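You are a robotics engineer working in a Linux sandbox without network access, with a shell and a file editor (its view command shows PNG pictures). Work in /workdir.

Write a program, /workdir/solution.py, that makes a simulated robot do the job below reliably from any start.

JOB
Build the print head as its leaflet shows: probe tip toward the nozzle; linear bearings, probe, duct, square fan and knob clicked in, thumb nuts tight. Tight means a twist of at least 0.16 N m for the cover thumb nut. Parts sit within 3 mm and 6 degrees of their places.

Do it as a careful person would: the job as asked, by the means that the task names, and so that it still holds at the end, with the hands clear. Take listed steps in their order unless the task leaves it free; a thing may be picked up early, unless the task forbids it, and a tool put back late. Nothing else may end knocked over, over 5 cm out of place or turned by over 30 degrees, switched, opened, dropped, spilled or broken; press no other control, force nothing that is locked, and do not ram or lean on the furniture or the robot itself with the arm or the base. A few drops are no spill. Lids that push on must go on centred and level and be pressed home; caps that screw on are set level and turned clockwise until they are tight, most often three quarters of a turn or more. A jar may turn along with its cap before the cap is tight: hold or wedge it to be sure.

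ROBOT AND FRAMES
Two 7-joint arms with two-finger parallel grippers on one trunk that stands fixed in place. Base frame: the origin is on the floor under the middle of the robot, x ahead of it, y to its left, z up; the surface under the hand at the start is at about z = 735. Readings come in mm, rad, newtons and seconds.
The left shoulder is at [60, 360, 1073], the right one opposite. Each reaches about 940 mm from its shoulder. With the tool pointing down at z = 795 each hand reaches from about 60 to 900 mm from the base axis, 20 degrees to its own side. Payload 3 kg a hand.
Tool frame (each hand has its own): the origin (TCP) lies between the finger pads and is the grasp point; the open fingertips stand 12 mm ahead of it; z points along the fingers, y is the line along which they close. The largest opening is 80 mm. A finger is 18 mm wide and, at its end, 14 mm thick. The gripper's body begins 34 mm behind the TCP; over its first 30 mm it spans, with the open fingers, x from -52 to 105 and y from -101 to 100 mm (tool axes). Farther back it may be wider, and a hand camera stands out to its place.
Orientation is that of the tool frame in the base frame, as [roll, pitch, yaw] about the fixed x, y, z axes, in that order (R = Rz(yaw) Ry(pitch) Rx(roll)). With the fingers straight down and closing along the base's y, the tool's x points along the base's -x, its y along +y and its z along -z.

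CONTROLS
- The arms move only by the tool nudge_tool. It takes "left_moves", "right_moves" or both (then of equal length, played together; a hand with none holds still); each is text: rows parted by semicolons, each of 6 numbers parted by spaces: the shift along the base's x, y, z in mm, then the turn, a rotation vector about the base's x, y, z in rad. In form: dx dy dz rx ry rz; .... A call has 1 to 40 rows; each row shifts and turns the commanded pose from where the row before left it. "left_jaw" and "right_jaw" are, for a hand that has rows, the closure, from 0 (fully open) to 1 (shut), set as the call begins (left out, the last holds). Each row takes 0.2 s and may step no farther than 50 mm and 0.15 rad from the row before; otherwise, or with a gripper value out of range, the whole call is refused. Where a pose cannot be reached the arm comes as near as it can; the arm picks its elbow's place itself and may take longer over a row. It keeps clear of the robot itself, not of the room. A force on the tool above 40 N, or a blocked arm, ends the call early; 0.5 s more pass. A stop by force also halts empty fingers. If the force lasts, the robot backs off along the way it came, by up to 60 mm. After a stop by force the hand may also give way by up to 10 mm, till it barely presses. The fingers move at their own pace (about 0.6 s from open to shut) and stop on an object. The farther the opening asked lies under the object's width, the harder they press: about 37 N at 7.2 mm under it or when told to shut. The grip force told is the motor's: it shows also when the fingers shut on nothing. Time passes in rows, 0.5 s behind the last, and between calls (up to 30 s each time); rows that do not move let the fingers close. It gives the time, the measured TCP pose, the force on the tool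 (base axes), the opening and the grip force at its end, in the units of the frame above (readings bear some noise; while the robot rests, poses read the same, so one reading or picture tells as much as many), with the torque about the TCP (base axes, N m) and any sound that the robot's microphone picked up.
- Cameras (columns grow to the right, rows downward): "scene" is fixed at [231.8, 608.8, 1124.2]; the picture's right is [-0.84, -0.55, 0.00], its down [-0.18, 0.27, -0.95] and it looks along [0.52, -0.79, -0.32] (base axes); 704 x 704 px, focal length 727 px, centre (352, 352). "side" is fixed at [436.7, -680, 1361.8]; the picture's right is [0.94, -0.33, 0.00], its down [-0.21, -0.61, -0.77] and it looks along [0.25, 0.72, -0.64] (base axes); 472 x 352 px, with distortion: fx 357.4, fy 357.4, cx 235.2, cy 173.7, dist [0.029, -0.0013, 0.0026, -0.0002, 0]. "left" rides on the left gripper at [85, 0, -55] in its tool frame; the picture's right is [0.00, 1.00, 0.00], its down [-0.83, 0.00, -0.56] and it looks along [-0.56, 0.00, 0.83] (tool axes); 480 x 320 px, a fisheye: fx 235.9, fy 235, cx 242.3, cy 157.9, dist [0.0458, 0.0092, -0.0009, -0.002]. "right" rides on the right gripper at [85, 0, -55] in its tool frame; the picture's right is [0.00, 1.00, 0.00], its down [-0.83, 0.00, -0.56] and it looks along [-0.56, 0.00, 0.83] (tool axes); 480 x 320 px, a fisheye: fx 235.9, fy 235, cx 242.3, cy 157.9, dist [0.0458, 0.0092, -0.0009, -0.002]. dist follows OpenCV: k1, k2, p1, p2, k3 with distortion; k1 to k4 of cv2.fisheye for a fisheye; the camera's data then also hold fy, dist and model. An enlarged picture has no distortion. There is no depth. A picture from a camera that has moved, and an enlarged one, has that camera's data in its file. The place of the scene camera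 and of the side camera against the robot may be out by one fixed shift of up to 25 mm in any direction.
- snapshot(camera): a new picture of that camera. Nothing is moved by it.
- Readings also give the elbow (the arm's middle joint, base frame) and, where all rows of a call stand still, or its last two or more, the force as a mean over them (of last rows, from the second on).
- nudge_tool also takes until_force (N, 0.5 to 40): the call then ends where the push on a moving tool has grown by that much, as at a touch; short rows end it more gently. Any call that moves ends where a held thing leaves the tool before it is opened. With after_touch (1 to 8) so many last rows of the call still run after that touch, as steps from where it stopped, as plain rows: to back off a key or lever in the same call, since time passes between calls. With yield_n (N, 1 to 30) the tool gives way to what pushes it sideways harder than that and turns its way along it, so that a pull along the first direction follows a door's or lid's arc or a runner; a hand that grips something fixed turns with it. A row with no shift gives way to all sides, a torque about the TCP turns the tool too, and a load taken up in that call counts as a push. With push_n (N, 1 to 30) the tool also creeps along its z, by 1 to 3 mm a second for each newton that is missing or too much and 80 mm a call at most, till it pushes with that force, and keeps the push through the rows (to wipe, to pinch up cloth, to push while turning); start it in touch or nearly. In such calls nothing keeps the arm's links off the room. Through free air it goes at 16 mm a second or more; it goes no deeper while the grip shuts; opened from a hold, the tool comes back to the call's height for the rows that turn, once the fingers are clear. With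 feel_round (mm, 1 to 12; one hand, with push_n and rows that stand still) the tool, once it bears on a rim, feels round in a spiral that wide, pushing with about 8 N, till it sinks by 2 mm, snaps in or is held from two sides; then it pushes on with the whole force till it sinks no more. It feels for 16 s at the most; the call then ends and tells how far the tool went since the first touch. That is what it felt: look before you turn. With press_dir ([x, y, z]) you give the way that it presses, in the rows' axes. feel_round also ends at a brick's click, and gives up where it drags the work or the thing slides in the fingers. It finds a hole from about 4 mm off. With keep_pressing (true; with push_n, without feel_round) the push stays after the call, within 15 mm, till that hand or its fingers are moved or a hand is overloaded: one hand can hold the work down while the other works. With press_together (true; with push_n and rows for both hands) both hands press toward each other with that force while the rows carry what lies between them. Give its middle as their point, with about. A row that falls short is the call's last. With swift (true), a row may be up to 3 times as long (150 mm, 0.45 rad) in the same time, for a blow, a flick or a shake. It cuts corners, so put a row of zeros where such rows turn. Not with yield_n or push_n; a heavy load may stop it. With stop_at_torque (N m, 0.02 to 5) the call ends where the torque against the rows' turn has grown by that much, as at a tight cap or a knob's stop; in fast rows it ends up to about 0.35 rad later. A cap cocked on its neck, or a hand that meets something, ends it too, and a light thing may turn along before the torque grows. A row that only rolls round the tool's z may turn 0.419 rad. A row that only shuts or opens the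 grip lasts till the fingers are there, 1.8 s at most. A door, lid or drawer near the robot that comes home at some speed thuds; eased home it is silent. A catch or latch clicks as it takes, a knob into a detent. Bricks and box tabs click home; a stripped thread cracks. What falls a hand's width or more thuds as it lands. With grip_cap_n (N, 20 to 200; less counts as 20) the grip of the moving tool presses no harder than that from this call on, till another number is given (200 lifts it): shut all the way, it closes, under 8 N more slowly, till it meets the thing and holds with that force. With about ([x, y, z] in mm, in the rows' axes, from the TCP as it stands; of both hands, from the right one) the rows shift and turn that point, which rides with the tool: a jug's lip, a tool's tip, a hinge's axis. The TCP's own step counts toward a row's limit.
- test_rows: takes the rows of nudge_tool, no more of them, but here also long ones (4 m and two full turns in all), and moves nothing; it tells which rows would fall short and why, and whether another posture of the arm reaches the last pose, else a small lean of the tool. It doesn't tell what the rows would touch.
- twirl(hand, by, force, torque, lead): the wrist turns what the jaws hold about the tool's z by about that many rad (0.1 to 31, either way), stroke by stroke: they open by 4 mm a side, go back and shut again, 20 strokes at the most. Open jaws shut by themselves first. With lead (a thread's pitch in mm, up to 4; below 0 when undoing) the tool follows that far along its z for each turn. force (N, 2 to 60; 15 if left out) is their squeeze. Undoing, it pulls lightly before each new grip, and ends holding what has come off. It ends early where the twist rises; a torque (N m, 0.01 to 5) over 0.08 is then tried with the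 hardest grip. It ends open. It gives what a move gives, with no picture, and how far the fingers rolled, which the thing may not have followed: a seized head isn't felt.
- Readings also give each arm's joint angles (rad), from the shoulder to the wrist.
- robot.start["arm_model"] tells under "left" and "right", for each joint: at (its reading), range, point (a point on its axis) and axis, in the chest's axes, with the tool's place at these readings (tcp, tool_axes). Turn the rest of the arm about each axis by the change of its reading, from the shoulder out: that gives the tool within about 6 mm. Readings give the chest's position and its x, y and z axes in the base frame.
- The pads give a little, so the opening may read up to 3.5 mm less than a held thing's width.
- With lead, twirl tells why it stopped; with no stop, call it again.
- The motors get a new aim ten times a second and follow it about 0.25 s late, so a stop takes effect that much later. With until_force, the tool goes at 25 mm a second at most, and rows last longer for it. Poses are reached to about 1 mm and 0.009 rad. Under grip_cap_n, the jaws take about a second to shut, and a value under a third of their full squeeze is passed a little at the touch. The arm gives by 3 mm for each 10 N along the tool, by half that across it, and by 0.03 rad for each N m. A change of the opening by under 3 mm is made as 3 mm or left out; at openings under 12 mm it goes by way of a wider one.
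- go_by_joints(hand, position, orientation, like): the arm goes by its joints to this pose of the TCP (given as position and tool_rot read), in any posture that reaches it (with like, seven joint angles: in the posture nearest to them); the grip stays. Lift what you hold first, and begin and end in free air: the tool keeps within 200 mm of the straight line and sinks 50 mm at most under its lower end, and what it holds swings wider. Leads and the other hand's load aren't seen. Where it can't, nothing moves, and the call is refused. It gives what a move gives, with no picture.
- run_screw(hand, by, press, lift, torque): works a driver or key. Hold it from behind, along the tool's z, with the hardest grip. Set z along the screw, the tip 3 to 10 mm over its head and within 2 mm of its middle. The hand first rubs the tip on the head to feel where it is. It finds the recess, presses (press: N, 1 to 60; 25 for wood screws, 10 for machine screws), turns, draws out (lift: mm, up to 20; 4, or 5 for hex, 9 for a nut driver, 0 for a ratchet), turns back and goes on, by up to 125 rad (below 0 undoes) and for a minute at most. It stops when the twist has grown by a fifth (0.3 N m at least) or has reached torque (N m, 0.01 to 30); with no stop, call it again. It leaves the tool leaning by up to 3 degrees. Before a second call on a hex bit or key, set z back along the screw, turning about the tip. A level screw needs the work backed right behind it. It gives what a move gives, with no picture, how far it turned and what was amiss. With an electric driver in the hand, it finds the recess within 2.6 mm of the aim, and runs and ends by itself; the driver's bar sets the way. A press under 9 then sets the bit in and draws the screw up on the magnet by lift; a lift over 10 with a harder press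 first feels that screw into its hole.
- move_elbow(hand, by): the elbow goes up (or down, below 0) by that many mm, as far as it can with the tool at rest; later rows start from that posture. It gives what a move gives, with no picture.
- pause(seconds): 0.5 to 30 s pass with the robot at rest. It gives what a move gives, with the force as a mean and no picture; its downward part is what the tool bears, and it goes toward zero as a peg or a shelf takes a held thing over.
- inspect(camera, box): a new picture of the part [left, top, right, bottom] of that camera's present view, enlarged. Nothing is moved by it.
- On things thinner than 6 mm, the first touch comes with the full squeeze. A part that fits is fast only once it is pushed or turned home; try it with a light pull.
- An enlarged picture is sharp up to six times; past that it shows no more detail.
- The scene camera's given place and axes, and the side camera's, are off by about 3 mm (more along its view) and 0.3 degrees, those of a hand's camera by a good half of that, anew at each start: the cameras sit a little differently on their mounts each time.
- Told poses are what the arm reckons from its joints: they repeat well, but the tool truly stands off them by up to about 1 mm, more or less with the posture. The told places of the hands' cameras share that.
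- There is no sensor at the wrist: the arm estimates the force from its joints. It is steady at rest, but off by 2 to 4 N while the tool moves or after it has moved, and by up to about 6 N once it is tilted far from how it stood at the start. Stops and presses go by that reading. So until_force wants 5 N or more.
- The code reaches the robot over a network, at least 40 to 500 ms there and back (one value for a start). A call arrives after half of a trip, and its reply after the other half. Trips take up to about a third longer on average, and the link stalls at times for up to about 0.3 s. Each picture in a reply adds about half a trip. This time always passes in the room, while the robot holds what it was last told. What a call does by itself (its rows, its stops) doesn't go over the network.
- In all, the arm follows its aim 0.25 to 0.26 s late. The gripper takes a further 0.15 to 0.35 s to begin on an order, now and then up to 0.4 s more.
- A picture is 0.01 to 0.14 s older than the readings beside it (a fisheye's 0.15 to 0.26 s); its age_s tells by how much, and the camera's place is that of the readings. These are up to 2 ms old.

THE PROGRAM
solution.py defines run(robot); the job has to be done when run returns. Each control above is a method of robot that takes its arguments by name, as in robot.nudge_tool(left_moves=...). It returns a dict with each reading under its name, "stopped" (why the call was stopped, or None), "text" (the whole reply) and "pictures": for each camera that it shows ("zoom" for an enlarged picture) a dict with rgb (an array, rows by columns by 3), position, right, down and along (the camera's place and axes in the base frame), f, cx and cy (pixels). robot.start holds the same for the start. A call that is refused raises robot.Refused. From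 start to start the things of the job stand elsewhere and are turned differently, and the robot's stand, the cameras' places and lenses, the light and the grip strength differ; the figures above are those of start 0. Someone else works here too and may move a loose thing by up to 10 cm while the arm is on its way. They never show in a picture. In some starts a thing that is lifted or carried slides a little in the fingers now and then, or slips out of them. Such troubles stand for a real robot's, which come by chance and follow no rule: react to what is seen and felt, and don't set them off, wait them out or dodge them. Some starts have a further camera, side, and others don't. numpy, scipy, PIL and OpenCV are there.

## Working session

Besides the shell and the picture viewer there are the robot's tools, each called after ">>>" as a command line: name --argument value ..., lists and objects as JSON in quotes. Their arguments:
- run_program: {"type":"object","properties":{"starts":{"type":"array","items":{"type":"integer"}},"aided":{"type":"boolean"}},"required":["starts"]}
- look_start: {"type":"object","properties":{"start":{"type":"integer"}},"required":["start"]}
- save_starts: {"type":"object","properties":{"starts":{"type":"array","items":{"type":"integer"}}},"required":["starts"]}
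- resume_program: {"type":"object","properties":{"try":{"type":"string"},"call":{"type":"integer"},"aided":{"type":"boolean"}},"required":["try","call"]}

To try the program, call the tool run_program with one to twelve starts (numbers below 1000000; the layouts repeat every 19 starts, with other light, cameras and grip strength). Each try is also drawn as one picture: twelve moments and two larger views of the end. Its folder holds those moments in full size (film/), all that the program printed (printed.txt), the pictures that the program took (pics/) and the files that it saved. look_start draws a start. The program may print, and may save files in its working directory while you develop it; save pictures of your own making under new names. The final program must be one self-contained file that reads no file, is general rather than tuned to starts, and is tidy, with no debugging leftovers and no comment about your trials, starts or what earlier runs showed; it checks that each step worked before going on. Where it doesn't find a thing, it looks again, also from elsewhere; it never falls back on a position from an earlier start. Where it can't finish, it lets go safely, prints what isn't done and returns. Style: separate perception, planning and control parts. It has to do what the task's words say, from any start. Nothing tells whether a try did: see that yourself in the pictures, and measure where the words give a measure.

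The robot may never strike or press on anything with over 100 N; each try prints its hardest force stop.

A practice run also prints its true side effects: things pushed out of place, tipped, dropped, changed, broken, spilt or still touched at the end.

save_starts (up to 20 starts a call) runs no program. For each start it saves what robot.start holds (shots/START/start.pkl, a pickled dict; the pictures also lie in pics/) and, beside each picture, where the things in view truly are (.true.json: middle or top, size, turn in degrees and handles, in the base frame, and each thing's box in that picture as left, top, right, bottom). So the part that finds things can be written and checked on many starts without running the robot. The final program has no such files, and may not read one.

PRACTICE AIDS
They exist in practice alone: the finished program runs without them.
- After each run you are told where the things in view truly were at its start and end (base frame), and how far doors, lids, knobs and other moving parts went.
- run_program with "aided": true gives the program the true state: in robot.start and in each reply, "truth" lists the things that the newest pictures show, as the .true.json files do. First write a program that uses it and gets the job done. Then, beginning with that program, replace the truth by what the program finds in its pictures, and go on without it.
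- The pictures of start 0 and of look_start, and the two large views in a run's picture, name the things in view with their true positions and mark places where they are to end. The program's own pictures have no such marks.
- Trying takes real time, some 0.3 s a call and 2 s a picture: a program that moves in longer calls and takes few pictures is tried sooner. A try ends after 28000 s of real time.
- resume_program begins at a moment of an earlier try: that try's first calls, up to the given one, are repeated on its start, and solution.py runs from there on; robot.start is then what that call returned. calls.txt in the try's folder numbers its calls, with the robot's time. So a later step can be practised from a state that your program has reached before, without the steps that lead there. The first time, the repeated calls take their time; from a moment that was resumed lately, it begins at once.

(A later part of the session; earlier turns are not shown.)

>>> run_program --starts '[20,22,23,24,25,27,28,29]' --aided true

```text
start 20: the program ran to its end; ended at 64 s after 43 calls; force stops 0; side effects: none; picture: runs/008_start20/film.png
truly, at the start (base frame, mm): head carriage middle [554.0, 3.0, 767.0], turned -166.0 degrees; extruder motor middle [562.0, 244.0, 763.0], turned 95.0 degrees; extruder body middle [725.0, 222.0, 744.0], turned 79.0 degrees; drive gear middle [675.0, -88.0, 742.0], turned -151.0 degrees; idler wheel middle [401.0, 45.0, 740.0], turned -19.0 degrees; extruder cover middle [444.0, 239.0, 738.0], turned 77.0 degrees; hot end middle [683.0, 86.0, 743.0], turned 16.0 degrees; round blower middle [636.0, -209.0, 742.0], turned -4.0 degrees; cover thumb nut middle [528.0, -123.0, 741.0], turned -118.0 degrees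; cover thumb nut middle [436.0, -54.0, 741.0], turned -180.0 degrees; feed knob middle [619.0, 186.0, 740.0], turned -78.0 degrees; square fan middle [737.0, -208.0, 740.0], turned -74.0 degrees; air duct middle [624.0, -124.0, 746.0], turned -65.0 degrees; bed probe middle [570.0, -300.0, 741.0], turned -56.0 degrees; linear bearing middle [591.0, 125.0, 742.0], turned 124.0 degrees; linear bearing middle [741.0, 3.0, 742.0], turned 92.0 degrees
truly, at the end (base frame, mm): head carriage middle [554.0, 3.0, 767.0], turned -166.0 degrees; extruder motor middle [562.0, 244.0, 763.0], turned 95.0 degrees; extruder body middle [725.0, 222.0, 744.0], turned 79.0 degrees; drive gear middle [675.0, -88.0, 742.0], turned -151.0 degrees; idler wheel middle [401.0, 45.0, 740.0], turned -19.0 degrees; extruder cover middle [444.0, 239.0, 738.0], turned 77.0 degrees; hot end middle [683.0, 86.0, 743.0], turned 16.0 degrees; round blower middle [636.0, -209.0, 742.0], turned -4.0 degrees; cover thumb nut middle [528.0, -123.0, 741.0], turned -118.0 degrees; cover thumb nut middle [436.0, -54.0, 741.0], turned -180.0 degrees; feed knob middle [619.0, 186.0, 740.0], turned -78.0 degrees; square fan middle [737.0, -208.0, 740.0], turned -74.0 degrees; air duct middle [624.0, -124.0, 746.0], turned -65.0 degrees; bed probe middle [570.0, -300.0, 741.0], turned -56.0 degrees; linear bearing middle [591.0, 125.0, 742.0], turned 124.0 degrees; linear bearing middle [741.0, 3.0, 742.0], turned 92.0 degrees
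real 55.03279757499695

start 22: the program ran to its end; ended at 69 s after 43 calls; force stops 0; side effects: none; picture: runs/008_start22/film.png
truly, at the start (base frame, mm): head carriage middle [512.0, -9.0, 767.0], turned -9.0 degrees; extruder motor middle [706.0, 107.0, 763.0], turned 159.0 degrees; extruder body middle [643.0, 238.0, 744.0], turned -82.0 degrees; drive gear middle [461.0, 212.0, 742.0], turned 27.0 degrees; idler wheel middle [550.0, -150.0, 740.0], turned -160.0 degrees; extruder cover middle [527.0, 197.0, 738.0], turned 119.0 degrees; hot end middle [676.0, 18.0, 743.0], turned -3.0 degrees; round blower middle [611.0, -307.0, 742.0], turned -21.0 degrees; cover thumb nut middle [391.0, 206.0, 741.0], turned 53.0 degrees; cover thumb nut middle [369.0, -69.0, 741.0], turned -125.0 degrees; feed knob middle [396.0, -123.0, 740.0], turned -140.0 degrees; square fan middle [696.0, -165.0, 740.0], turned 27.0 degrees; air duct middle [488.0, -207.0, 746.0], turned -70.0 degrees; bed probe middle [511.0, -343.0, 741.0], turned -164.0 degrees; linear bearing middle [627.0, -106.0, 742.0], turned -108.0 degrees; linear bearing middle [387.0, 63.0, 742.0], turned 145.0 degrees
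truly, at the end (base frame, mm): head carriage middle [512.0, -9.0, 767.0], turned -9.0 degrees; extruder motor middle [706.0, 107.0, 763.0], turned 159.0 degrees; extruder body middle [643.0, 238.0, 744.0], turned -82.0 degrees; drive gear middle [461.0, 212.0, 742.0], turned 27.0 degrees; idler wheel middle [550.0, -150.0, 740.0], turned -160.0 degrees; extruder cover middle [527.0, 197.0, 738.0], turned 119.0 degrees; hot end middle [676.0, 18.0, 743.0], turned -3.0 degrees; round blower middle [611.0, -307.0, 742.0], turned -21.0 degrees; cover thumb nut middle [391.0, 206.0, 741.0], turned 53.0 degrees; cover thumb nut middle [369.0, -69.0, 741.0], turned -125.0 degrees; feed knob middle [396.0, -123.0, 740.0], turned -140.0 degrees; square fan middle [696.0, -165.0, 740.0], turned 27.0 degrees; air duct middle [488.0, -207.0, 746.0], turned -70.0 degrees; bed probe middle [511.0, -343.0, 741.0], turned -164.0 degrees; linear bearing middle [627.0, -106.0, 742.0], turned -108.0 degrees; linear bearing middle [387.0, 63.0, 742.0], turned 145.0 degrees
real 60.69212579727173

start 23: the program ran to its end; ended at 62 s after 43 calls; force stops 0; side effects: none; picture: runs/008_start23/film.png
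truly, at the start (base frame, mm): head carriage middle [484.0, -4.0, 767.0], turned -93.0 degrees; extruder motor middle [507.0, 171.0, 763.0], turned 69.0 degrees; extruder body middle [516.0, 261.0, 744.0], turned 164.0 degrees; drive gear middle [561.0, 123.0, 742.0], turned 178.0 degrees; idler wheel middle [354.0, 19.0, 740.0], turned 5.0 degrees; extruder cover middle [378.0, 221.0, 738.0], turned -46.0 degrees; hot end middle [622.0, -9.0, 743.0], turned 104.0 degrees; round blower middle [583.0, -195.0, 742.0], turned 97.0 degrees; cover thumb nut middle [607.0, 188.0, 741.0], turned 125.0 degrees; cover thumb nut middle [603.0, 77.0, 741.0], turned 120.0 degrees; feed knob middle [362.0, -314.0, 740.0], turned 47.0 degrees; square fan middle [504.0, -288.0, 740.0], turned 157.0 degrees; air duct middle [444.0, -146.0, 746.0], turned -62.0 degrees; bed probe middle [341.0, -84.0, 741.0], turned -109.0 degrees; linear bearing middle [298.0, -254.0, 742.0], turned -5.0 degrees; linear bearing middle [303.0, 30.0, 742.0], turned -54.0 degrees
truly, at the end (base frame, mm): head carriage middle [484.0, -4.0, 767.0], turned -93.0 degrees; extruder motor middle [507.0, 171.0, 763.0], turned 69.0 degrees; extruder body middle [516.0, 261.0, 744.0], turned 164.0 degrees; drive gear middle [561.0, 123.0, 742.0], turned 178.0 degrees; idler wheel middle [354.0, 19.0, 740.0], turned 5.0 degrees; extruder cover middle [378.0, 221.0, 738.0], turned -46.0 degrees; hot end middle [622.0, -9.0, 743.0], turned 104.0 degrees; round blower middle [583.0, -195.0, 742.0], turned 97.0 degrees; cover thumb nut middle [607.0, 188.0, 741.0], turned 125.0 degrees; cover thumb nut middle [603.0, 77.0, 741.0], turned 120.0 degrees; feed knob middle [362.0, -314.0, 740.0], turned 47.0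 degrees; square fan middle [504.0, -288.0, 740.0], turned 157.0 degrees; air duct middle [444.0, -146.0, 746.0], turned -62.0 degrees; bed probe middle [341.0, -84.0, 741.0], turned -109.0 degrees; linear bearing middle [298.0, -254.0, 742.0], turned -5.0 degrees; linear bearing middle [303.0, 30.0, 742.0], turned -54.0 degrees
real 56.8375449180603

start 24: the program ran to its end; ended at 62 s after 43 calls; force stops 0; side effects: none; picture: runs/008_start24/film.png
truly, at the start (base frame, mm): head carriage middle [542.0, 83.0, 767.0], turned -99.0 degrees; extruder motor middle [629.0, 269.0, 763.0], turned 138.0 degrees; extruder body middle [535.0, 238.0, 744.0], turned 107.0 degrees; drive gear middle [367.0, -10.0, 742.0], turned 65.0 degrees; idler wheel middle [641.0, -26.0, 740.0], turned -12.0 degrees; extruder cover middle [412.0, 294.0, 738.0], turned -60.0 degrees; hot end middle [507.0, -46.0, 743.0], turned 53.0 degrees; round blower middle [615.0, -79.0, 742.0], turned -83.0 degrees; cover thumb nut middle [388.0, 160.0, 741.0], turned 94.0 degrees; cover thumb nut middle [395.0, 36.0, 741.0], turned -117.0 degrees; feed knob middle [347.0, 132.0, 740.0], turned 97.0 degrees; square fan middle [560.0, -235.0, 740.0], turned 172.0 degrees; air duct middle [501.0, -114.0, 746.0], turned -70.0 degrees; bed probe middle [507.0, -196.0, 741.0], turned -177.0 degrees; linear bearing middle [634.0, -142.0, 742.0], turned 70.0 degrees; linear bearing middle [335.0, -60.0, 742.0], turned -25.0 degrees
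truly, at the end (base frame, mm): head carriage middle [542.0, 83.0, 767.0], turned -99.0 degrees; extruder motor middle [629.0, 269.0, 763.0], turned 138.0 degrees; extruder body middle [535.0, 238.0, 744.0], turned 107.0 degrees; drive gear middle [367.0, -10.0, 742.0], turned 65.0 degrees; idler wheel middle [641.0, -26.0, 740.0], turned -12.0 degrees; extruder cover middle [412.0, 294.0, 738.0], turned -60.0 degrees; hot end middle [507.0, -46.0, 743.0], turned 53.0 degrees; round blower middle [615.0, -79.0, 742.0], turned -83.0 degrees; cover thumb nut middle [388.0, 160.0, 741.0], turned 94.0 degrees; cover thumb nut middle [395.0, 36.0, 741.0], turned -117.0 degrees; feed knob middle [347.0, 132.0, 740.0], turned 97.0 degrees; square fan middle [560.0, -235.0, 740.0], turned 172.0 degrees; air duct middle [501.0, -114.0, 746.0], turned -70.0 degrees; bed probe middle [507.0, -196.0, 741.0], turned -177.0 degrees; linear bearing middle [634.0, -142.0, 742.0], turned 70.0 degrees; linear bearing middle [335.0, -60.0, 742.0], turned -25.0 degrees
real 58.10126614570618

start 25: the program ran to its end; ended at 80 s after 43 calls; force stops 0; side effects: none; picture: runs/008_start25/film.png
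truly, at the start (base frame, mm): head carriage middle [596.0, -30.0, 767.0], turned 108.0 degrees; extruder motor middle [401.0, 284.0, 763.0], turned 152.0 degrees; extruder body middle [502.0, 293.0, 744.0], turned 96.0 degrees; drive gear middle [387.0, 139.0, 742.0], turned -90.0 degrees; idler wheel middle [434.0, 79.0, 740.0], turned 5.0 degrees; extruder cover middle [632.0, 158.0, 738.0], turned -28.0 degrees; hot end middle [752.0, -239.0, 743.0], turned 37.0 degrees; round blower middle [383.0, -22.0, 742.0], turned -102.0 degrees; cover thumb nut middle [589.0, 297.0, 741.0], turned 49.0 degrees; cover thumb nut middle [455.0, 192.0, 741.0], turned -27.0 degrees; feed knob middle [359.0, 63.0, 740.0], turned 175.0 degrees; square fan middle [500.0, -246.0, 740.0], turned -70.0 degrees; air duct middle [460.0, -72.0, 746.0], turned -89.0 degrees; bed probe middle [675.0, -294.0, 741.0], turned -29.0 degrees; linear bearing middle [536.0, 85.0, 742.0], turned 81.0 degrees; linear bearing middle [456.0, 130.0, 742.0], turned 24.0 degrees
truly, at the end (base frame, mm): head carriage middle [596.0, -30.0, 767.0], turned 108.0 degrees; extruder motor middle [401.0, 284.0, 763.0], turned 152.0 degrees; extruder body middle [502.0, 293.0, 744.0], turned 96.0 degrees; drive gear middle [387.0, 139.0, 742.0], turned -90.0 degrees; idler wheel middle [434.0, 79.0, 740.0], turned 5.0 degrees; extruder cover middle [632.0, 158.0, 738.0], turned -28.0 degrees; hot end middle [752.0, -239.0, 743.0], turned 37.0 degrees; round blower middle [383.0, -22.0, 742.0], turned -102.0 degrees; cover thumb nut middle [589.0, 297.0, 741.0], turned 49.0 degrees; cover thumb nut middle [455.0, 192.0, 741.0], turned -27.0 degrees; feed knob middle [359.0, 63.0, 740.0], turned 175.0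 degrees; square fan middle [500.0, -246.0, 740.0], turned -70.0 degrees; air duct middle [460.0, -72.0, 746.0], turned -89.0 degrees; bed probe middle [675.0, -294.0, 741.0], turned -29.0 degrees; linear bearing middle [536.0, 85.0, 742.0], turned 81.0 degrees; linear bearing middle [456.0, 130.0, 742.0], turned 24.0 degrees
real 63.48753118515015

start 27: the program ran to its end; ended at 71 s after 43 calls; force stops 0; side effects: none; picture: runs/008_start27/film.png
truly, at the start (base frame, mm): head carriage middle [492.0, 32.0, 767.0], turned 6.0 degrees; extruder motor middle [667.0, 165.0, 763.0], turned -27.0 degrees; extruder body middle [530.0, 231.0, 744.0], turned -141.0 degrees; drive gear middle [377.0, 263.0, 742.0], turned 9.0 degrees; idler wheel middle [411.0, 171.0, 740.0], turned 147.0 degrees; extruder cover middle [332.0, -5.0, 738.0], turned -38.0 degrees; hot end middle [575.0, -181.0, 743.0], turned -165.0 degrees; round blower middle [550.0, -296.0, 742.0], turned 45.0 degrees; cover thumb nut middle [448.0, 268.0, 741.0], turned 119.0 degrees; cover thumb nut middle [382.0, -79.0, 741.0], turned 166.0 degrees; feed knob middle [298.0, -215.0, 740.0], turned -56.0 degrees; square fan middle [389.0, -324.0, 740.0], turned -143.0 degrees; air duct middle [476.0, -186.0, 746.0], turned -88.0 degrees; bed probe middle [285.0, -154.0, 741.0], turned 125.0 degrees; linear bearing middle [676.0, -121.0, 742.0], turned 143.0 degrees; linear bearing middle [474.0, -346.0, 742.0], turned 147.0 degrees
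truly, at the end (base frame, mm): head carriage middle [492.0, 32.0, 767.0], turned 6.0 degrees; extruder motor middle [667.0, 165.0, 763.0], turned -27.0 degrees; extruder body middle [530.0, 231.0, 744.0], turned -141.0 degrees; drive gear middle [377.0, 263.0, 742.0], turned 9.0 degrees; idler wheel middle [411.0, 171.0, 740.0], turned 147.0 degrees; extruder cover middle [332.0, -5.0, 738.0], turned -38.0 degrees; hot end middle [575.0, -181.0, 743.0], turned -165.0 degrees; round blower middle [550.0, -296.0, 742.0], turned 45.0 degrees; cover thumb nut middle [448.0, 268.0, 741.0], turned 119.0 degrees; cover thumb nut middle [382.0, -79.0, 741.0], turned 166.0 degrees; feed knob middle [298.0, -215.0, 740.0], turned -56.0 degrees; square fan middle [389.0, -324.0, 740.0], turned -143.0 degrees; air duct middle [476.0, -186.0, 746.0], turned -88.0 degrees; bed probe middle [285.0, -154.0, 741.0], turned 125.0 degrees; linear bearing middle [676.0, -121.0, 742.0], turned 143.0 degrees; linear bearing middle [474.0, -346.0, 742.0], turned 147.0 degrees
real 62.502806186676025

start 28: the program ran to its end; ended at 64 s after 43 calls; force stops 0; side effects: none; picture: runs/008_start28/film.png
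truly, at the start (base frame, mm): head carriage middle [530.0, -11.0, 767.0], turned -66.0 degrees; extruder motor middle [644.0, -148.0, 763.0], turned -85.0 degrees; extruder body middle [603.0, 153.0, 744.0], turned 6.0 degrees; drive gear middle [477.0, 113.0, 742.0], turned -135.0 degrees; idler wheel middle [483.0, 165.0, 740.0], turned -141.0 degrees; extruder cover middle [398.0, 189.0, 738.0], turned -121.0 degrees; hot end middle [496.0, -177.0, 743.0], turned 18.0 degrees; round blower middle [526.0, -320.0, 742.0], turned 64.0 degrees; cover thumb nut middle [380.0, 74.0, 741.0], turned -1.0 degrees; cover thumb nut middle [460.0, -339.0, 741.0], turned -127.0 degrees; feed knob middle [327.0, 145.0, 740.0], turned -30.0 degrees; square fan middle [585.0, -222.0, 740.0], turned 178.0 degrees; air duct middle [431.0, -178.0, 746.0], turned -101.0 degrees; bed probe middle [497.0, -256.0, 741.0], turned 70.0 degrees; linear bearing middle [298.0, -92.0, 742.0], turned 50.0 degrees; linear bearing middle [392.0, -395.0, 742.0], turned -106.0 degrees
truly, at the end (base frame, mm): head carriage middle [530.0, -11.0, 767.0], turned -66.0 degrees; extruder motor middle [644.0, -148.0, 763.0], turned -85.0 degrees; extruder body middle [603.0, 153.0, 744.0], turned 6.0 degrees; drive gear middle [477.0, 113.0, 742.0], turned -135.0 degrees; idler wheel middle [483.0, 165.0, 740.0], turned -141.0 degrees; extruder cover middle [398.0, 189.0, 738.0], turned -121.0 degrees; hot end middle [496.0, -177.0, 743.0], turned 18.0 degrees; round blower middle [526.0, -320.0, 742.0], turned 64.0 degrees; cover thumb nut middle [380.0, 74.0, 741.0], turned -1.0 degrees; cover thumb nut middle [460.0, -339.0, 741.0], turned -127.0 degrees; feed knob middle [327.0, 145.0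, 740.0], turned -30.0 degrees; square fan middle [585.0, -222.0, 740.0], turned 178.0 degrees; air duct middle [431.0, -178.0, 746.0], turned -101.0 degrees; bed probe middle [497.0, -256.0, 741.0], turned 70.0 degrees; linear bearing middle [298.0, -92.0, 742.0], turned 50.0 degrees; linear bearing middle [392.0, -395.0, 742.0], turned -106.0 degrees
real 55.27964925765991

start 29: the program ran to its end; ended at 57 s after 43 calls; force stops 0; side effects: none; picture: runs/008_start29/film.png
truly, at the start (base frame, mm): head carriage middle [521.0, -99.0, 767.0], turned -93.0 degrees; extruder motor middle [592.0, -244.0, 763.0], turned -173.0 degrees; extruder body middle [415.0, 64.0, 744.0], turned -20.0 degrees; drive gear middle [387.0, -77.0, 742.0], turned -4.0 degrees; idler wheel middle [674.0, -8.0, 740.0], turned 165.0 degrees; extruder cover middle [600.0, 56.0, 738.0], turned -165.0 degrees; hot end middle [489.0, -355.0, 743.0], turned -166.0 degrees; round blower middle [415.0, -419.0, 742.0], turned -69.0 degrees; cover thumb nut middle [451.0, 162.0, 741.0], turned 138.0 degrees; cover thumb nut middle [378.0, 139.0, 741.0], turned 141.0 degrees; feed knob middle [665.0, -124.0, 740.0], turned 80.0 degrees; square fan middle [674.0, -297.0, 740.0], turned 151.0 degrees; air duct middle [470.0, -238.0, 746.0], turned -82.0 degrees; bed probe middle [356.0, -197.0, 741.0], turned -54.0 degrees; linear bearing middle [355.0, -110.0, 742.0], turned -97.0 degrees; linear bearing middle [553.0, -434.0, 742.0], turned -16.0 degrees
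truly, at the end (base frame, mm): head carriage middle [521.0, -99.0, 767.0], turned -93.0 degrees; extruder motor middle [592.0, -244.0, 763.0], turned -173.0 degrees; extruder body middle [415.0, 64.0, 744.0], turned -20.0 degrees; drive gear middle [387.0, -77.0, 742.0], turned -4.0 degrees; idler wheel middle [674.0, -8.0, 740.0], turned 165.0 degrees; extruder cover middle [600.0, 56.0, 738.0], turned -165.0 degrees; hot end middle [489.0, -355.0, 743.0], turned -166.0 degrees; round blower middle [415.0, -419.0, 742.0], turned -69.0 degrees; cover thumb nut middle [451.0, 162.0, 741.0], turned 138.0 degrees; cover thumb nut middle [378.0, 139.0, 741.0], turned 141.0 degrees; feed knob middle [665.0, -124.0, 740.0], turned 80.0 degrees; square fan middle [674.0, -297.0, 740.0], turned 151.0 degrees; air duct middle [470.0, -238.0, 746.0], turned -82.0 degrees; bed probe middle [356.0, -197.0, 741.0], turned -54.0 degrees; linear bearing middle [355.0, -110.0, 742.0], turned -97.0 degrees; linear bearing middle [553.0, -434.0, 742.0], turned -16.0 degrees
real 55.857630491256714
```

>>> run_program --starts '[30,31,32,33,34,35,36,37]' --aided true

```text
start 30: the program ran to its end; ended at 59 s after 43 calls; force stops 0; side effects: none; picture: runs/009_start30/film.png
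truly, at the start (base frame, mm): head carriage middle [605.0, 84.0, 767.0], turned -1.0 degrees; extruder motor middle [451.0, 348.0, 763.0], turned -152.0 degrees; extruder body middle [558.0, 268.0, 744.0], turned -100.0 degrees; drive gear middle [376.0, 311.0, 742.0], turned -165.0 degrees; idler wheel middle [653.0, 258.0, 740.0], turned -170.0 degrees; extruder cover middle [460.0, 268.0, 738.0], turned 172.0 degrees; hot end middle [511.0, -93.0, 743.0], turned 179.0 degrees; round blower middle [370.0, 110.0, 742.0], turned -166.0 degrees; cover thumb nut middle [444.0, 117.0, 741.0], turned 26.0 degrees; cover thumb nut middle [361.0, 195.0, 741.0], turned 147.0 degrees; feed knob middle [418.0, 205.0, 740.0], turned 37.0 degrees; square fan middle [443.0, -197.0, 740.0], turned 5.0 degrees; air duct middle [494.0, 4.0, 746.0], turned -97.0 degrees; bed probe middle [434.0, 47.0, 741.0], turned 31.0 degrees; linear bearing middle [339.0, 265.0, 742.0], turned -164.0 degrees; linear bearing middle [369.0, 11.0, 742.0], turned -121.0 degrees
truly, at the end (base frame, mm): head carriage middle [605.0, 84.0, 767.0], turned -1.0 degrees; extruder motor middle [451.0, 348.0, 763.0], turned -152.0 degrees; extruder body middle [558.0, 268.0, 744.0], turned -100.0 degrees; drive gear middle [376.0, 311.0, 742.0], turned -165.0 degrees; idler wheel middle [653.0, 258.0, 740.0], turned -170.0 degrees; extruder cover middle [460.0, 268.0, 738.0], turned 172.0 degrees; hot end middle [511.0, -93.0, 743.0], turned 179.0 degrees; round blower middle [370.0, 110.0, 742.0], turned -166.0 degrees; cover thumb nut middle [444.0, 117.0, 741.0], turned 26.0 degrees; cover thumb nut middle [361.0, 195.0, 741.0], turned 147.0 degrees; feed knob middle [418.0, 205.0, 740.0],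 turned 37.0 degrees; square fan middle [443.0, -197.0, 740.0], turned 5.0 degrees; air duct middle [494.0, 4.0, 746.0], turned -97.0 degrees; bed probe middle [434.0, 47.0, 741.0], turned 31.0 degrees; linear bearing middle [339.0, 265.0, 742.0], turned -164.0 degrees; linear bearing middle [369.0, 11.0, 742.0], turned -121.0 degrees
real 52.04030466079712

start 31: the program ran to its end; ended at 73 s after 43 calls; force stops 0; side effects: none; picture: runs/009_start31/film.png
truly, at the start (base frame, mm): head carriage middle [600.0, 11.0, 767.0], turned -91.0 degrees; extruder motor middle [736.0, 175.0, 763.0], turned 72.0 degrees; extruder body middle [617.0, 229.0, 744.0], turned 42.0 degrees; drive gear middle [481.0, 196.0, 742.0], turned 107.0 degrees; idler wheel middle [406.0, 39.0, 740.0], turned -50.0 degrees; extruder cover middle [453.0, 267.0, 738.0], turned 139.0 degrees; hot end middle [593.0, -157.0, 743.0], turned 134.0 degrees; round blower middle [571.0, -255.0, 742.0], turned 144.0 degrees; cover thumb nut middle [488.0, 48.0, 741.0], turned -114.0 degrees; cover thumb nut middle [468.0, 136.0, 741.0], turned 12.0 degrees; feed knob middle [561.0, 113.0, 740.0], turned 35.0 degrees; square fan middle [741.0, -46.0, 740.0], turned 173.0 degrees; air duct middle [531.0, -143.0, 746.0], turned -126.0 degrees; bed probe middle [435.0, -283.0, 741.0], turned 0.0 degrees; linear bearing middle [667.0, -160.0, 742.0], turned -144.0 degrees; linear bearing middle [652.0, -279.0, 742.0], turned -4.0 degrees
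truly, at the end (base frame, mm): head carriage middle [600.0, 11.0, 767.0], turned -91.0 degrees; extruder motor middle [736.0, 175.0, 763.0], turned 72.0 degrees; extruder body middle [617.0, 229.0, 744.0], turned 42.0 degrees; drive gear middle [481.0, 196.0, 742.0], turned 107.0 degrees; idler wheel middle [406.0, 39.0, 740.0], turned -50.0 degrees; extruder cover middle [453.0, 267.0, 738.0], turned 139.0 degrees; hot end middle [593.0, -157.0, 743.0], turned 134.0 degrees; round blower middle [571.0, -255.0, 742.0], turned 144.0 degrees; cover thumb nut middle [488.0, 48.0, 741.0], turned -114.0 degrees; cover thumb nut middle [468.0, 136.0, 741.0], turned 12.0 degrees; feed knob middle [561.0, 113.0, 740.0], turned 35.0 degrees; square fan middle [741.0, -46.0, 740.0], turned 173.0 degrees; air duct middle [531.0, -143.0, 746.0], turned -126.0 degrees; bed probe middle [435.0, -283.0, 741.0], turned 0.0 degrees; linear bearing middle [667.0, -160.0, 742.0], turned -144.0 degrees; linear bearing middle [652.0, -279.0, 742.0], turned -4.0 degrees
real 58.9242684841156

start 32: the program ran to its end; ended at 65 s after 43 calls; force stops 0; side effects: none; picture: runs/009_start32/film.png
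truly, at the start (base frame, mm): head carriage middle [779.0, -14.0, 767.0], turned -126.0 degrees; extruder motor middle [657.0, 244.0, 763.0], turned -165.0 degrees; extruder body middle [822.0, 228.0, 744.0], turned 171.0 degrees; drive gear middle [599.0, 287.0, 742.0], turned 95.0 degrees; idler wheel middle [557.0, 295.0, 740.0], turned -87.0 degrees; extruder cover middle [541.0, 167.0, 738.0], turned -170.0 degrees; hot end middle [711.0, 143.0, 743.0], turned 165.0 degrees; round blower middle [675.0, -234.0, 742.0], turned -24.0 degrees; cover thumb nut middle [619.0, 111.0, 741.0], turned -48.0 degrees; cover thumb nut middle [559.0, 72.0, 741.0], turned -149.0 degrees; feed knob middle [485.0, 97.0, 740.0], turned -116.0 degrees; square fan middle [633.0, -51.0, 740.0], turned -117.0 degrees; air duct middle [632.0, -156.0, 746.0], turned -68.0 degrees; bed probe middle [648.0, -332.0, 741.0], turned -137.0 degrees; linear bearing middle [560.0, -79.0, 742.0], turned -100.0 degrees; linear bearing middle [693.0, -297.0, 742.0], turned 77.0 degrees
truly, at the end (base frame, mm): head carriage middle [779.0, -14.0, 767.0], turned -126.0 degrees; extruder motor middle [657.0, 244.0, 763.0], turned -165.0 degrees; extruder body middle [822.0, 228.0, 744.0], turned 171.0 degrees; drive gear middle [599.0, 287.0, 742.0], turned 95.0 degrees; idler wheel middle [557.0, 295.0, 740.0], turned -87.0 degrees; extruder cover middle [541.0, 167.0, 738.0], turned -170.0 degrees; hot end middle [711.0, 143.0, 743.0], turned 165.0 degrees; round blower middle [675.0, -234.0, 742.0], turned -24.0 degrees; cover thumb nut middle [619.0, 111.0, 741.0], turned -48.0 degrees; cover thumb nut middle [559.0, 72.0, 741.0], turned -149.0 degrees; feed knob middle [485.0, 97.0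, 740.0], turned -116.0 degrees; square fan middle [633.0, -51.0, 740.0], turned -117.0 degrees; air duct middle [632.0, -156.0, 746.0], turned -68.0 degrees; bed probe middle [648.0, -332.0, 741.0], turned -137.0 degrees; linear bearing middle [560.0, -79.0, 742.0], turned -100.0 degrees; linear bearing middle [693.0, -297.0, 742.0], turned 77.0 degrees
real 54.8115758895874

start 33: the program ran to its end; ended at 62 s after 43 calls; force stops 0; side effects: none; picture: runs/009_start33/film.png
truly, at the start (base frame, mm): head carriage middle [553.0, -1.0, 767.0], turned 85.0 degrees; extruder motor middle [515.0, 274.0, 763.0], turned -41.0 degrees; extruder body middle [621.0, 179.0, 744.0], turned 11.0 degrees; drive gear middle [347.0, 142.0, 742.0], turned 32.0 degrees; idler wheel middle [480.0, 154.0, 740.0], turned 11.0 degrees; extruder cover middle [377.0, 248.0, 738.0], turned 119.0 degrees; hot end middle [641.0, -149.0, 743.0], turned -20.0 degrees; round blower middle [563.0, -296.0, 742.0], turned 146.0 degrees; cover thumb nut middle [532.0, 123.0, 741.0], turned -81.0 degrees; cover thumb nut middle [435.0, -142.0, 741.0], turned -179.0 degrees; feed knob middle [494.0, -128.0, 740.0], turned -161.0 degrees; square fan middle [414.0, 97.0, 740.0], turned -163.0 degrees; air duct middle [424.0, -28.0, 746.0], turned -126.0 degrees; bed probe middle [683.0, -270.0, 741.0], turned -43.0 degrees; linear bearing middle [402.0, 26.0, 742.0], turned -70.0 degrees; linear bearing middle [497.0, -172.0, 742.0], turned 16.0 degrees
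truly, at the end (base frame, mm): head carriage middle [553.0, -1.0, 767.0], turned 85.0 degrees; extruder motor middle [515.0, 274.0, 763.0], turned -41.0 degrees; extruder body middle [621.0, 179.0, 744.0], turned 11.0 degrees; drive gear middle [347.0, 142.0, 742.0], turned 32.0 degrees; idler wheel middle [480.0, 154.0, 740.0], turned 11.0 degrees; extruder cover middle [377.0, 248.0, 738.0], turned 119.0 degrees; hot end middle [641.0, -149.0, 743.0], turned -20.0 degrees; round blower middle [563.0, -296.0, 742.0], turned 146.0 degrees; cover thumb nut middle [532.0, 123.0, 741.0], turned -81.0 degrees; cover thumb nut middle [435.0, -142.0, 741.0], turned -179.0 degrees; feed knob middle [494.0, -128.0, 740.0], turned -161.0 degrees; square fan middle [414.0, 97.0, 740.0], turned -163.0 degrees; air duct middle [424.0, -28.0, 746.0], turned -126.0 degrees; bed probe middle [683.0, -270.0, 741.0], turned -43.0 degrees; linear bearing middle [402.0, 26.0, 742.0], turned -70.0 degrees; linear bearing middle [497.0, -172.0, 742.0], turned 16.0 degrees
real 52.72442817687988

start 34: the program ran to its end; ended at 66 s after 43 calls; force stops 0; side effects: none; picture: runs/009_start34/film.png
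truly, at the start (base frame, mm): head carriage middle [521.0, 14.0, 767.0], turned -87.0 degrees; extruder motor middle [466.0, 240.0, 763.0], turned -61.0 degrees; extruder body middle [564.0, 187.0, 744.0], turned 170.0 degrees; drive gear middle [372.0, 5.0, 742.0], turned 87.0 degrees; idler wheel middle [405.0, 115.0, 740.0], turned -88.0 degrees; extruder cover middle [369.0, 227.0, 738.0], turned 8.0 degrees; hot end middle [548.0, -202.0, 743.0], turned -22.0 degrees; round blower middle [575.0, -316.0, 742.0], turned 136.0 degrees; cover thumb nut middle [384.0, 54.0, 741.0], turned 63.0 degrees; cover thumb nut middle [355.0, 142.0, 741.0], turned -33.0 degrees; feed knob middle [703.0, 24.0, 740.0], turned -157.0 degrees; square fan middle [614.0, -198.0, 740.0], turned -112.0 degrees; air duct middle [466.0, -162.0, 746.0], turned -89.0 degrees; bed probe middle [525.0, -100.0, 741.0], turned -127.0 degrees; linear bearing middle [523.0, 131.0, 742.0], turned 18.0 degrees; linear bearing middle [381.0, -304.0, 742.0], turned 100.0 degrees
truly, at the end (base frame, mm): head carriage middle [521.0, 14.0, 767.0], turned -87.0 degrees; extruder motor middle [466.0, 240.0, 763.0], turned -61.0 degrees; extruder body middle [564.0, 187.0, 744.0], turned 170.0 degrees; drive gear middle [372.0, 5.0, 742.0], turned 87.0 degrees; idler wheel middle [405.0, 115.0, 740.0], turned -88.0 degrees; extruder cover middle [369.0, 227.0, 738.0], turned 8.0 degrees; hot end middle [548.0, -202.0, 743.0], turned -22.0 degrees; round blower middle [575.0, -316.0, 742.0], turned 136.0 degrees; cover thumb nut middle [384.0, 54.0, 741.0], turned 63.0 degrees; cover thumb nut middle [355.0, 142.0, 741.0], turned -33.0 degrees; feed knob middle [703.0, 24.0, 740.0], turned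 -157.0 degrees; square fan middle [614.0, -198.0, 740.0], turned -112.0 degrees; air duct middle [466.0, -162.0, 746.0], turned -89.0 degrees; bed probe middle [525.0, -100.0, 741.0], turned -127.0 degrees; linear bearing middle [523.0, 131.0, 742.0], turned 18.0 degrees; linear bearing middle [381.0, -304.0, 742.0], turned 100.0 degrees
real 55.239153146743774

start 35: the program ran to its end; ended at 74 s after 43 calls; force stops 0; side effects: none; picture: runs/009_start35/film.png
truly, at the start (base frame, mm): head carriage middle [527.0, 85.0, 767.0], turned -101.0 degrees; extruder motor middle [672.0, 74.0, 763.0], turned 18.0 degrees; extruder body middle [609.0, 274.0, 744.0], turned 59.0 degrees; drive gear middle [371.0, 233.0, 742.0], turned 88.0 degrees; idler wheel middle [385.0, 326.0, 740.0], turned 3.0 degrees; extruder cover middle [479.0, 299.0, 738.0], turned -124.0 degrees; hot end middle [619.0, -57.0, 743.0], turned -49.0 degrees; round blower middle [570.0, -247.0, 742.0], turned -70.0 degrees; cover thumb nut middle [380.0, 93.0, 741.0], turned -159.0 degrees; cover thumb nut middle [397.0, 148.0, 741.0], turned 112.0 degrees; feed knob middle [503.0, 201.0, 740.0], turned -4.0 degrees; square fan middle [630.0, -163.0, 740.0], turned -151.0 degrees; air duct middle [475.0, -95.0, 746.0], turned -119.0 degrees; bed probe middle [477.0, -225.0, 741.0], turned -173.0 degrees; linear bearing middle [522.0, -106.0, 742.0], turned 58.0 degrees; linear bearing middle [416.0, 192.0, 742.0], turned -75.0 degrees
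truly, at the end (base frame, mm): head carriage middle [527.0, 85.0, 767.0], turned -101.0 degrees; extruder motor middle [672.0, 74.0, 763.0], turned 18.0 degrees; extruder body middle [609.0, 274.0, 744.0], turned 59.0 degrees; drive gear middle [371.0, 233.0, 742.0], turned 88.0 degrees; idler wheel middle [385.0, 326.0, 740.0], turned 3.0 degrees; extruder cover middle [479.0, 299.0, 738.0], turned -124.0 degrees; hot end middle [619.0, -57.0, 743.0], turned -49.0 degrees; round blower middle [570.0, -247.0, 742.0], turned -70.0 degrees; cover thumb nut middle [380.0, 93.0, 741.0], turned -159.0 degrees; cover thumb nut middle [397.0, 148.0, 741.0], turned 112.0 degrees; feed knob middle [503.0, 201.0, 740.0], turned -4.0 degrees; square fan middle [630.0, -163.0, 740.0], turned -151.0 degrees; air duct middle [475.0, -95.0, 746.0], turned -119.0 degrees; bed probe middle [477.0, -225.0, 741.0], turned -173.0 degrees; linear bearing middle [522.0, -106.0, 742.0], turned 58.0 degrees; linear bearing middle [416.0, 192.0, 742.0], turned -75.0 degrees
real 59.52410125732422

start 36: the program ran to its end; ended at 62 s after 43 calls; force stops 0; side effects: none; picture: runs/009_start36/film.png
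truly, at the start (base frame, mm): head carriage middle [531.0, 10.0, 767.0], turned -106.0 degrees; extruder motor middle [395.0, -52.0, 763.0], turned -25.0 degrees; extruder body middle [613.0, 208.0, 744.0], turned -76.0 degrees; drive gear middle [604.0, 117.0, 742.0], turned 90.0 degrees; idler wheel middle [621.0, -181.0, 740.0], turned 31.0 degrees; extruder cover middle [398.0, 240.0, 738.0], turned 103.0 degrees; hot end middle [699.0, 67.0, 743.0], turned 72.0 degrees; round blower middle [539.0, -167.0, 742.0], turned -115.0 degrees; cover thumb nut middle [680.0, 9.0, 741.0], turned -173.0 degrees; cover thumb nut middle [399.0, 128.0, 741.0], turned 99.0 degrees; feed knob middle [462.0, -302.0, 740.0], turned -1.0 degrees; square fan middle [524.0, -330.0, 740.0], turned -59.0 degrees; air duct middle [464.0, -109.0, 746.0], turned -99.0 degrees; bed probe middle [339.0, -185.0, 741.0], turned -63.0 degrees; linear bearing middle [454.0, 125.0, 742.0], turned 56.0 degrees; linear bearing middle [574.0, -248.0, 742.0], turned 36.0 degrees
truly, at the end (base frame, mm): head carriage middle [531.0, 10.0, 767.0], turned -106.0 degrees; extruder motor middle [395.0, -52.0, 763.0], turned -25.0 degrees; extruder body middle [613.0, 208.0, 744.0], turned -76.0 degrees; drive gear middle [604.0, 117.0, 742.0], turned 90.0 degrees; idler wheel middle [621.0, -181.0, 740.0], turned 31.0 degrees; extruder cover middle [398.0, 240.0, 738.0], turned 103.0 degrees; hot end middle [699.0, 67.0, 743.0], turned 72.0 degrees; round blower middle [539.0, -167.0, 742.0], turned -115.0 degrees; cover thumb nut middle [680.0, 9.0, 741.0], turned -173.0 degrees; cover thumb nut middle [399.0, 128.0, 741.0], turned 99.0 degrees; feed knob middle [462.0, -302.0, 740.0], turned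 -1.0 degrees; square fan middle [524.0, -330.0, 740.0], turned -59.0 degrees; air duct middle [464.0, -109.0, 746.0], turned -99.0 degrees; bed probe middle [339.0, -185.0, 741.0], turned -63.0 degrees; linear bearing middle [454.0, 125.0, 742.0], turned 56.0 degrees; linear bearing middle [574.0, -248.0, 742.0], turned 36.0 degrees
real 52.89894962310791

start 37: the program ran to its end; ended at 80 s after 43 calls; force stops 0; side effects: none; picture: runs/009_start37/film.png
truly, at the start (base frame, mm): head carriage middle [626.0, 69.0, 767.0], turned 93.0 degrees; extruder motor middle [388.0, 284.0, 763.0], turned 46.0 degrees; extruder body middle [455.0, 172.0, 744.0], turned 50.0 degrees; drive gear middle [501.0, -22.0, 742.0], turned -118.0 degrees; idler wheel middle [348.0, 209.0, 740.0], turned 65.0 degrees; extruder cover middle [358.0, 131.0, 738.0], turned 113.0 degrees; hot end middle [687.0, 233.0, 743.0], turned -66.0 degrees; round blower middle [746.0, -170.0, 742.0], turned 62.0 degrees; cover thumb nut middle [516.0, 277.0, 741.0], turned 13.0 degrees; cover thumb nut middle [475.0, 86.0, 741.0], turned 116.0 degrees; feed knob middle [491.0, -79.0, 740.0], turned -122.0 degrees; square fan middle [442.0, -13.0, 740.0], turned 90.0 degrees; air duct middle [539.0, -41.0, 746.0], turned -98.0 degrees; bed probe middle [594.0, -111.0, 741.0], turned -11.0 degrees; linear bearing middle [644.0, -155.0, 742.0], turned -103.0 degrees; linear bearing middle [629.0, -202.0, 742.0], turned -92.0 degrees
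truly, at the end (base frame, mm): head carriage middle [626.0, 69.0, 767.0], turned 93.0 degrees; extruder motor middle [388.0, 284.0, 763.0], turned 46.0 degrees; extruder body middle [455.0, 172.0, 744.0], turned 50.0 degrees; drive gear middle [501.0, -22.0, 742.0], turned -118.0 degrees; idler wheel middle [348.0, 209.0, 740.0], turned 65.0 degrees; extruder cover middle [358.0, 131.0, 738.0], turned 113.0 degrees; hot end middle [687.0, 233.0, 743.0], turned -66.0 degrees; round blower middle [746.0, -170.0, 742.0], turned 62.0 degrees; cover thumb nut middle [516.0, 277.0, 741.0], turned 13.0 degrees; cover thumb nut middle [475.0, 86.0, 741.0], turned 116.0 degrees; feed knob middle [491.0, -79.0, 740.0], turned -122.0 degrees; square fan middle [442.0, -13.0, 740.0], turned 90.0 degrees; air duct middle [539.0, -41.0, 746.0], turned -98.0 degrees; bed probe middle [594.0, -111.0, 741.0], turned -11.0 degrees; linear bearing middle [644.0, -155.0, 742.0], turned -103.0 degrees; linear bearing middle [629.0, -202.0, 742.0], turned -92.0 degrees
real 63.101982831954956
```

```bash
cd /workdir; cat runs/00[89]*/printed.txt | cut -c1-200 | head -40
```

```text
real 55.03279757499695
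real 60.69212579727173
real 56.8375449180603
real 58.10126614570618
real 63.48753118515015
real 62.502806186676025
real 55.27964925765991
real 55.857630491256714
real 52.04030466079712
real 58.9242684841156
real 54.8115758895874
real 52.72442817687988
real 55.239153146743774
real 59.52410125732422
real 52.89894962310791
real 63.101982831954956
```

```bash
cd /workdir; ls; ls src dev runs data; cat dev/build.sh
```

```text
__pycache__
data
dev
pics
runs
shots
solution.py
src
start0
data:
car4.pkl
hand.pkl
parts4.pkl

dev:
base.py
build.sh
f1.out
f1.py
f2.py
f3.py
lib.py
mont.py
ortho.py
ov.py
pfit.py
pmodels.py
x_survey.py

runs:
002_start4
003_start4
004_start4
005_start4
006_start4
007_start0
007_start2
007_start7
008_start20
008_start22
008_start23
008_start24
008_start25
008_start27
008_start28
008_start29
009_start30
009_start31
009_start32
009_start33
009_start34
009_start35
009_start36
009_start37

src:
10_geometry.py
20_kit.py
30_view.py
40_reach.py
50_arm.py
#!/bin/bash
# usage: build.sh [extra dev files...]   (no args = clean final program)
cd /workdir; cat src/*.py "$@" > solution.py; python3 -m py_compile solution.py && cat src/*.py > dev/lib.py
```

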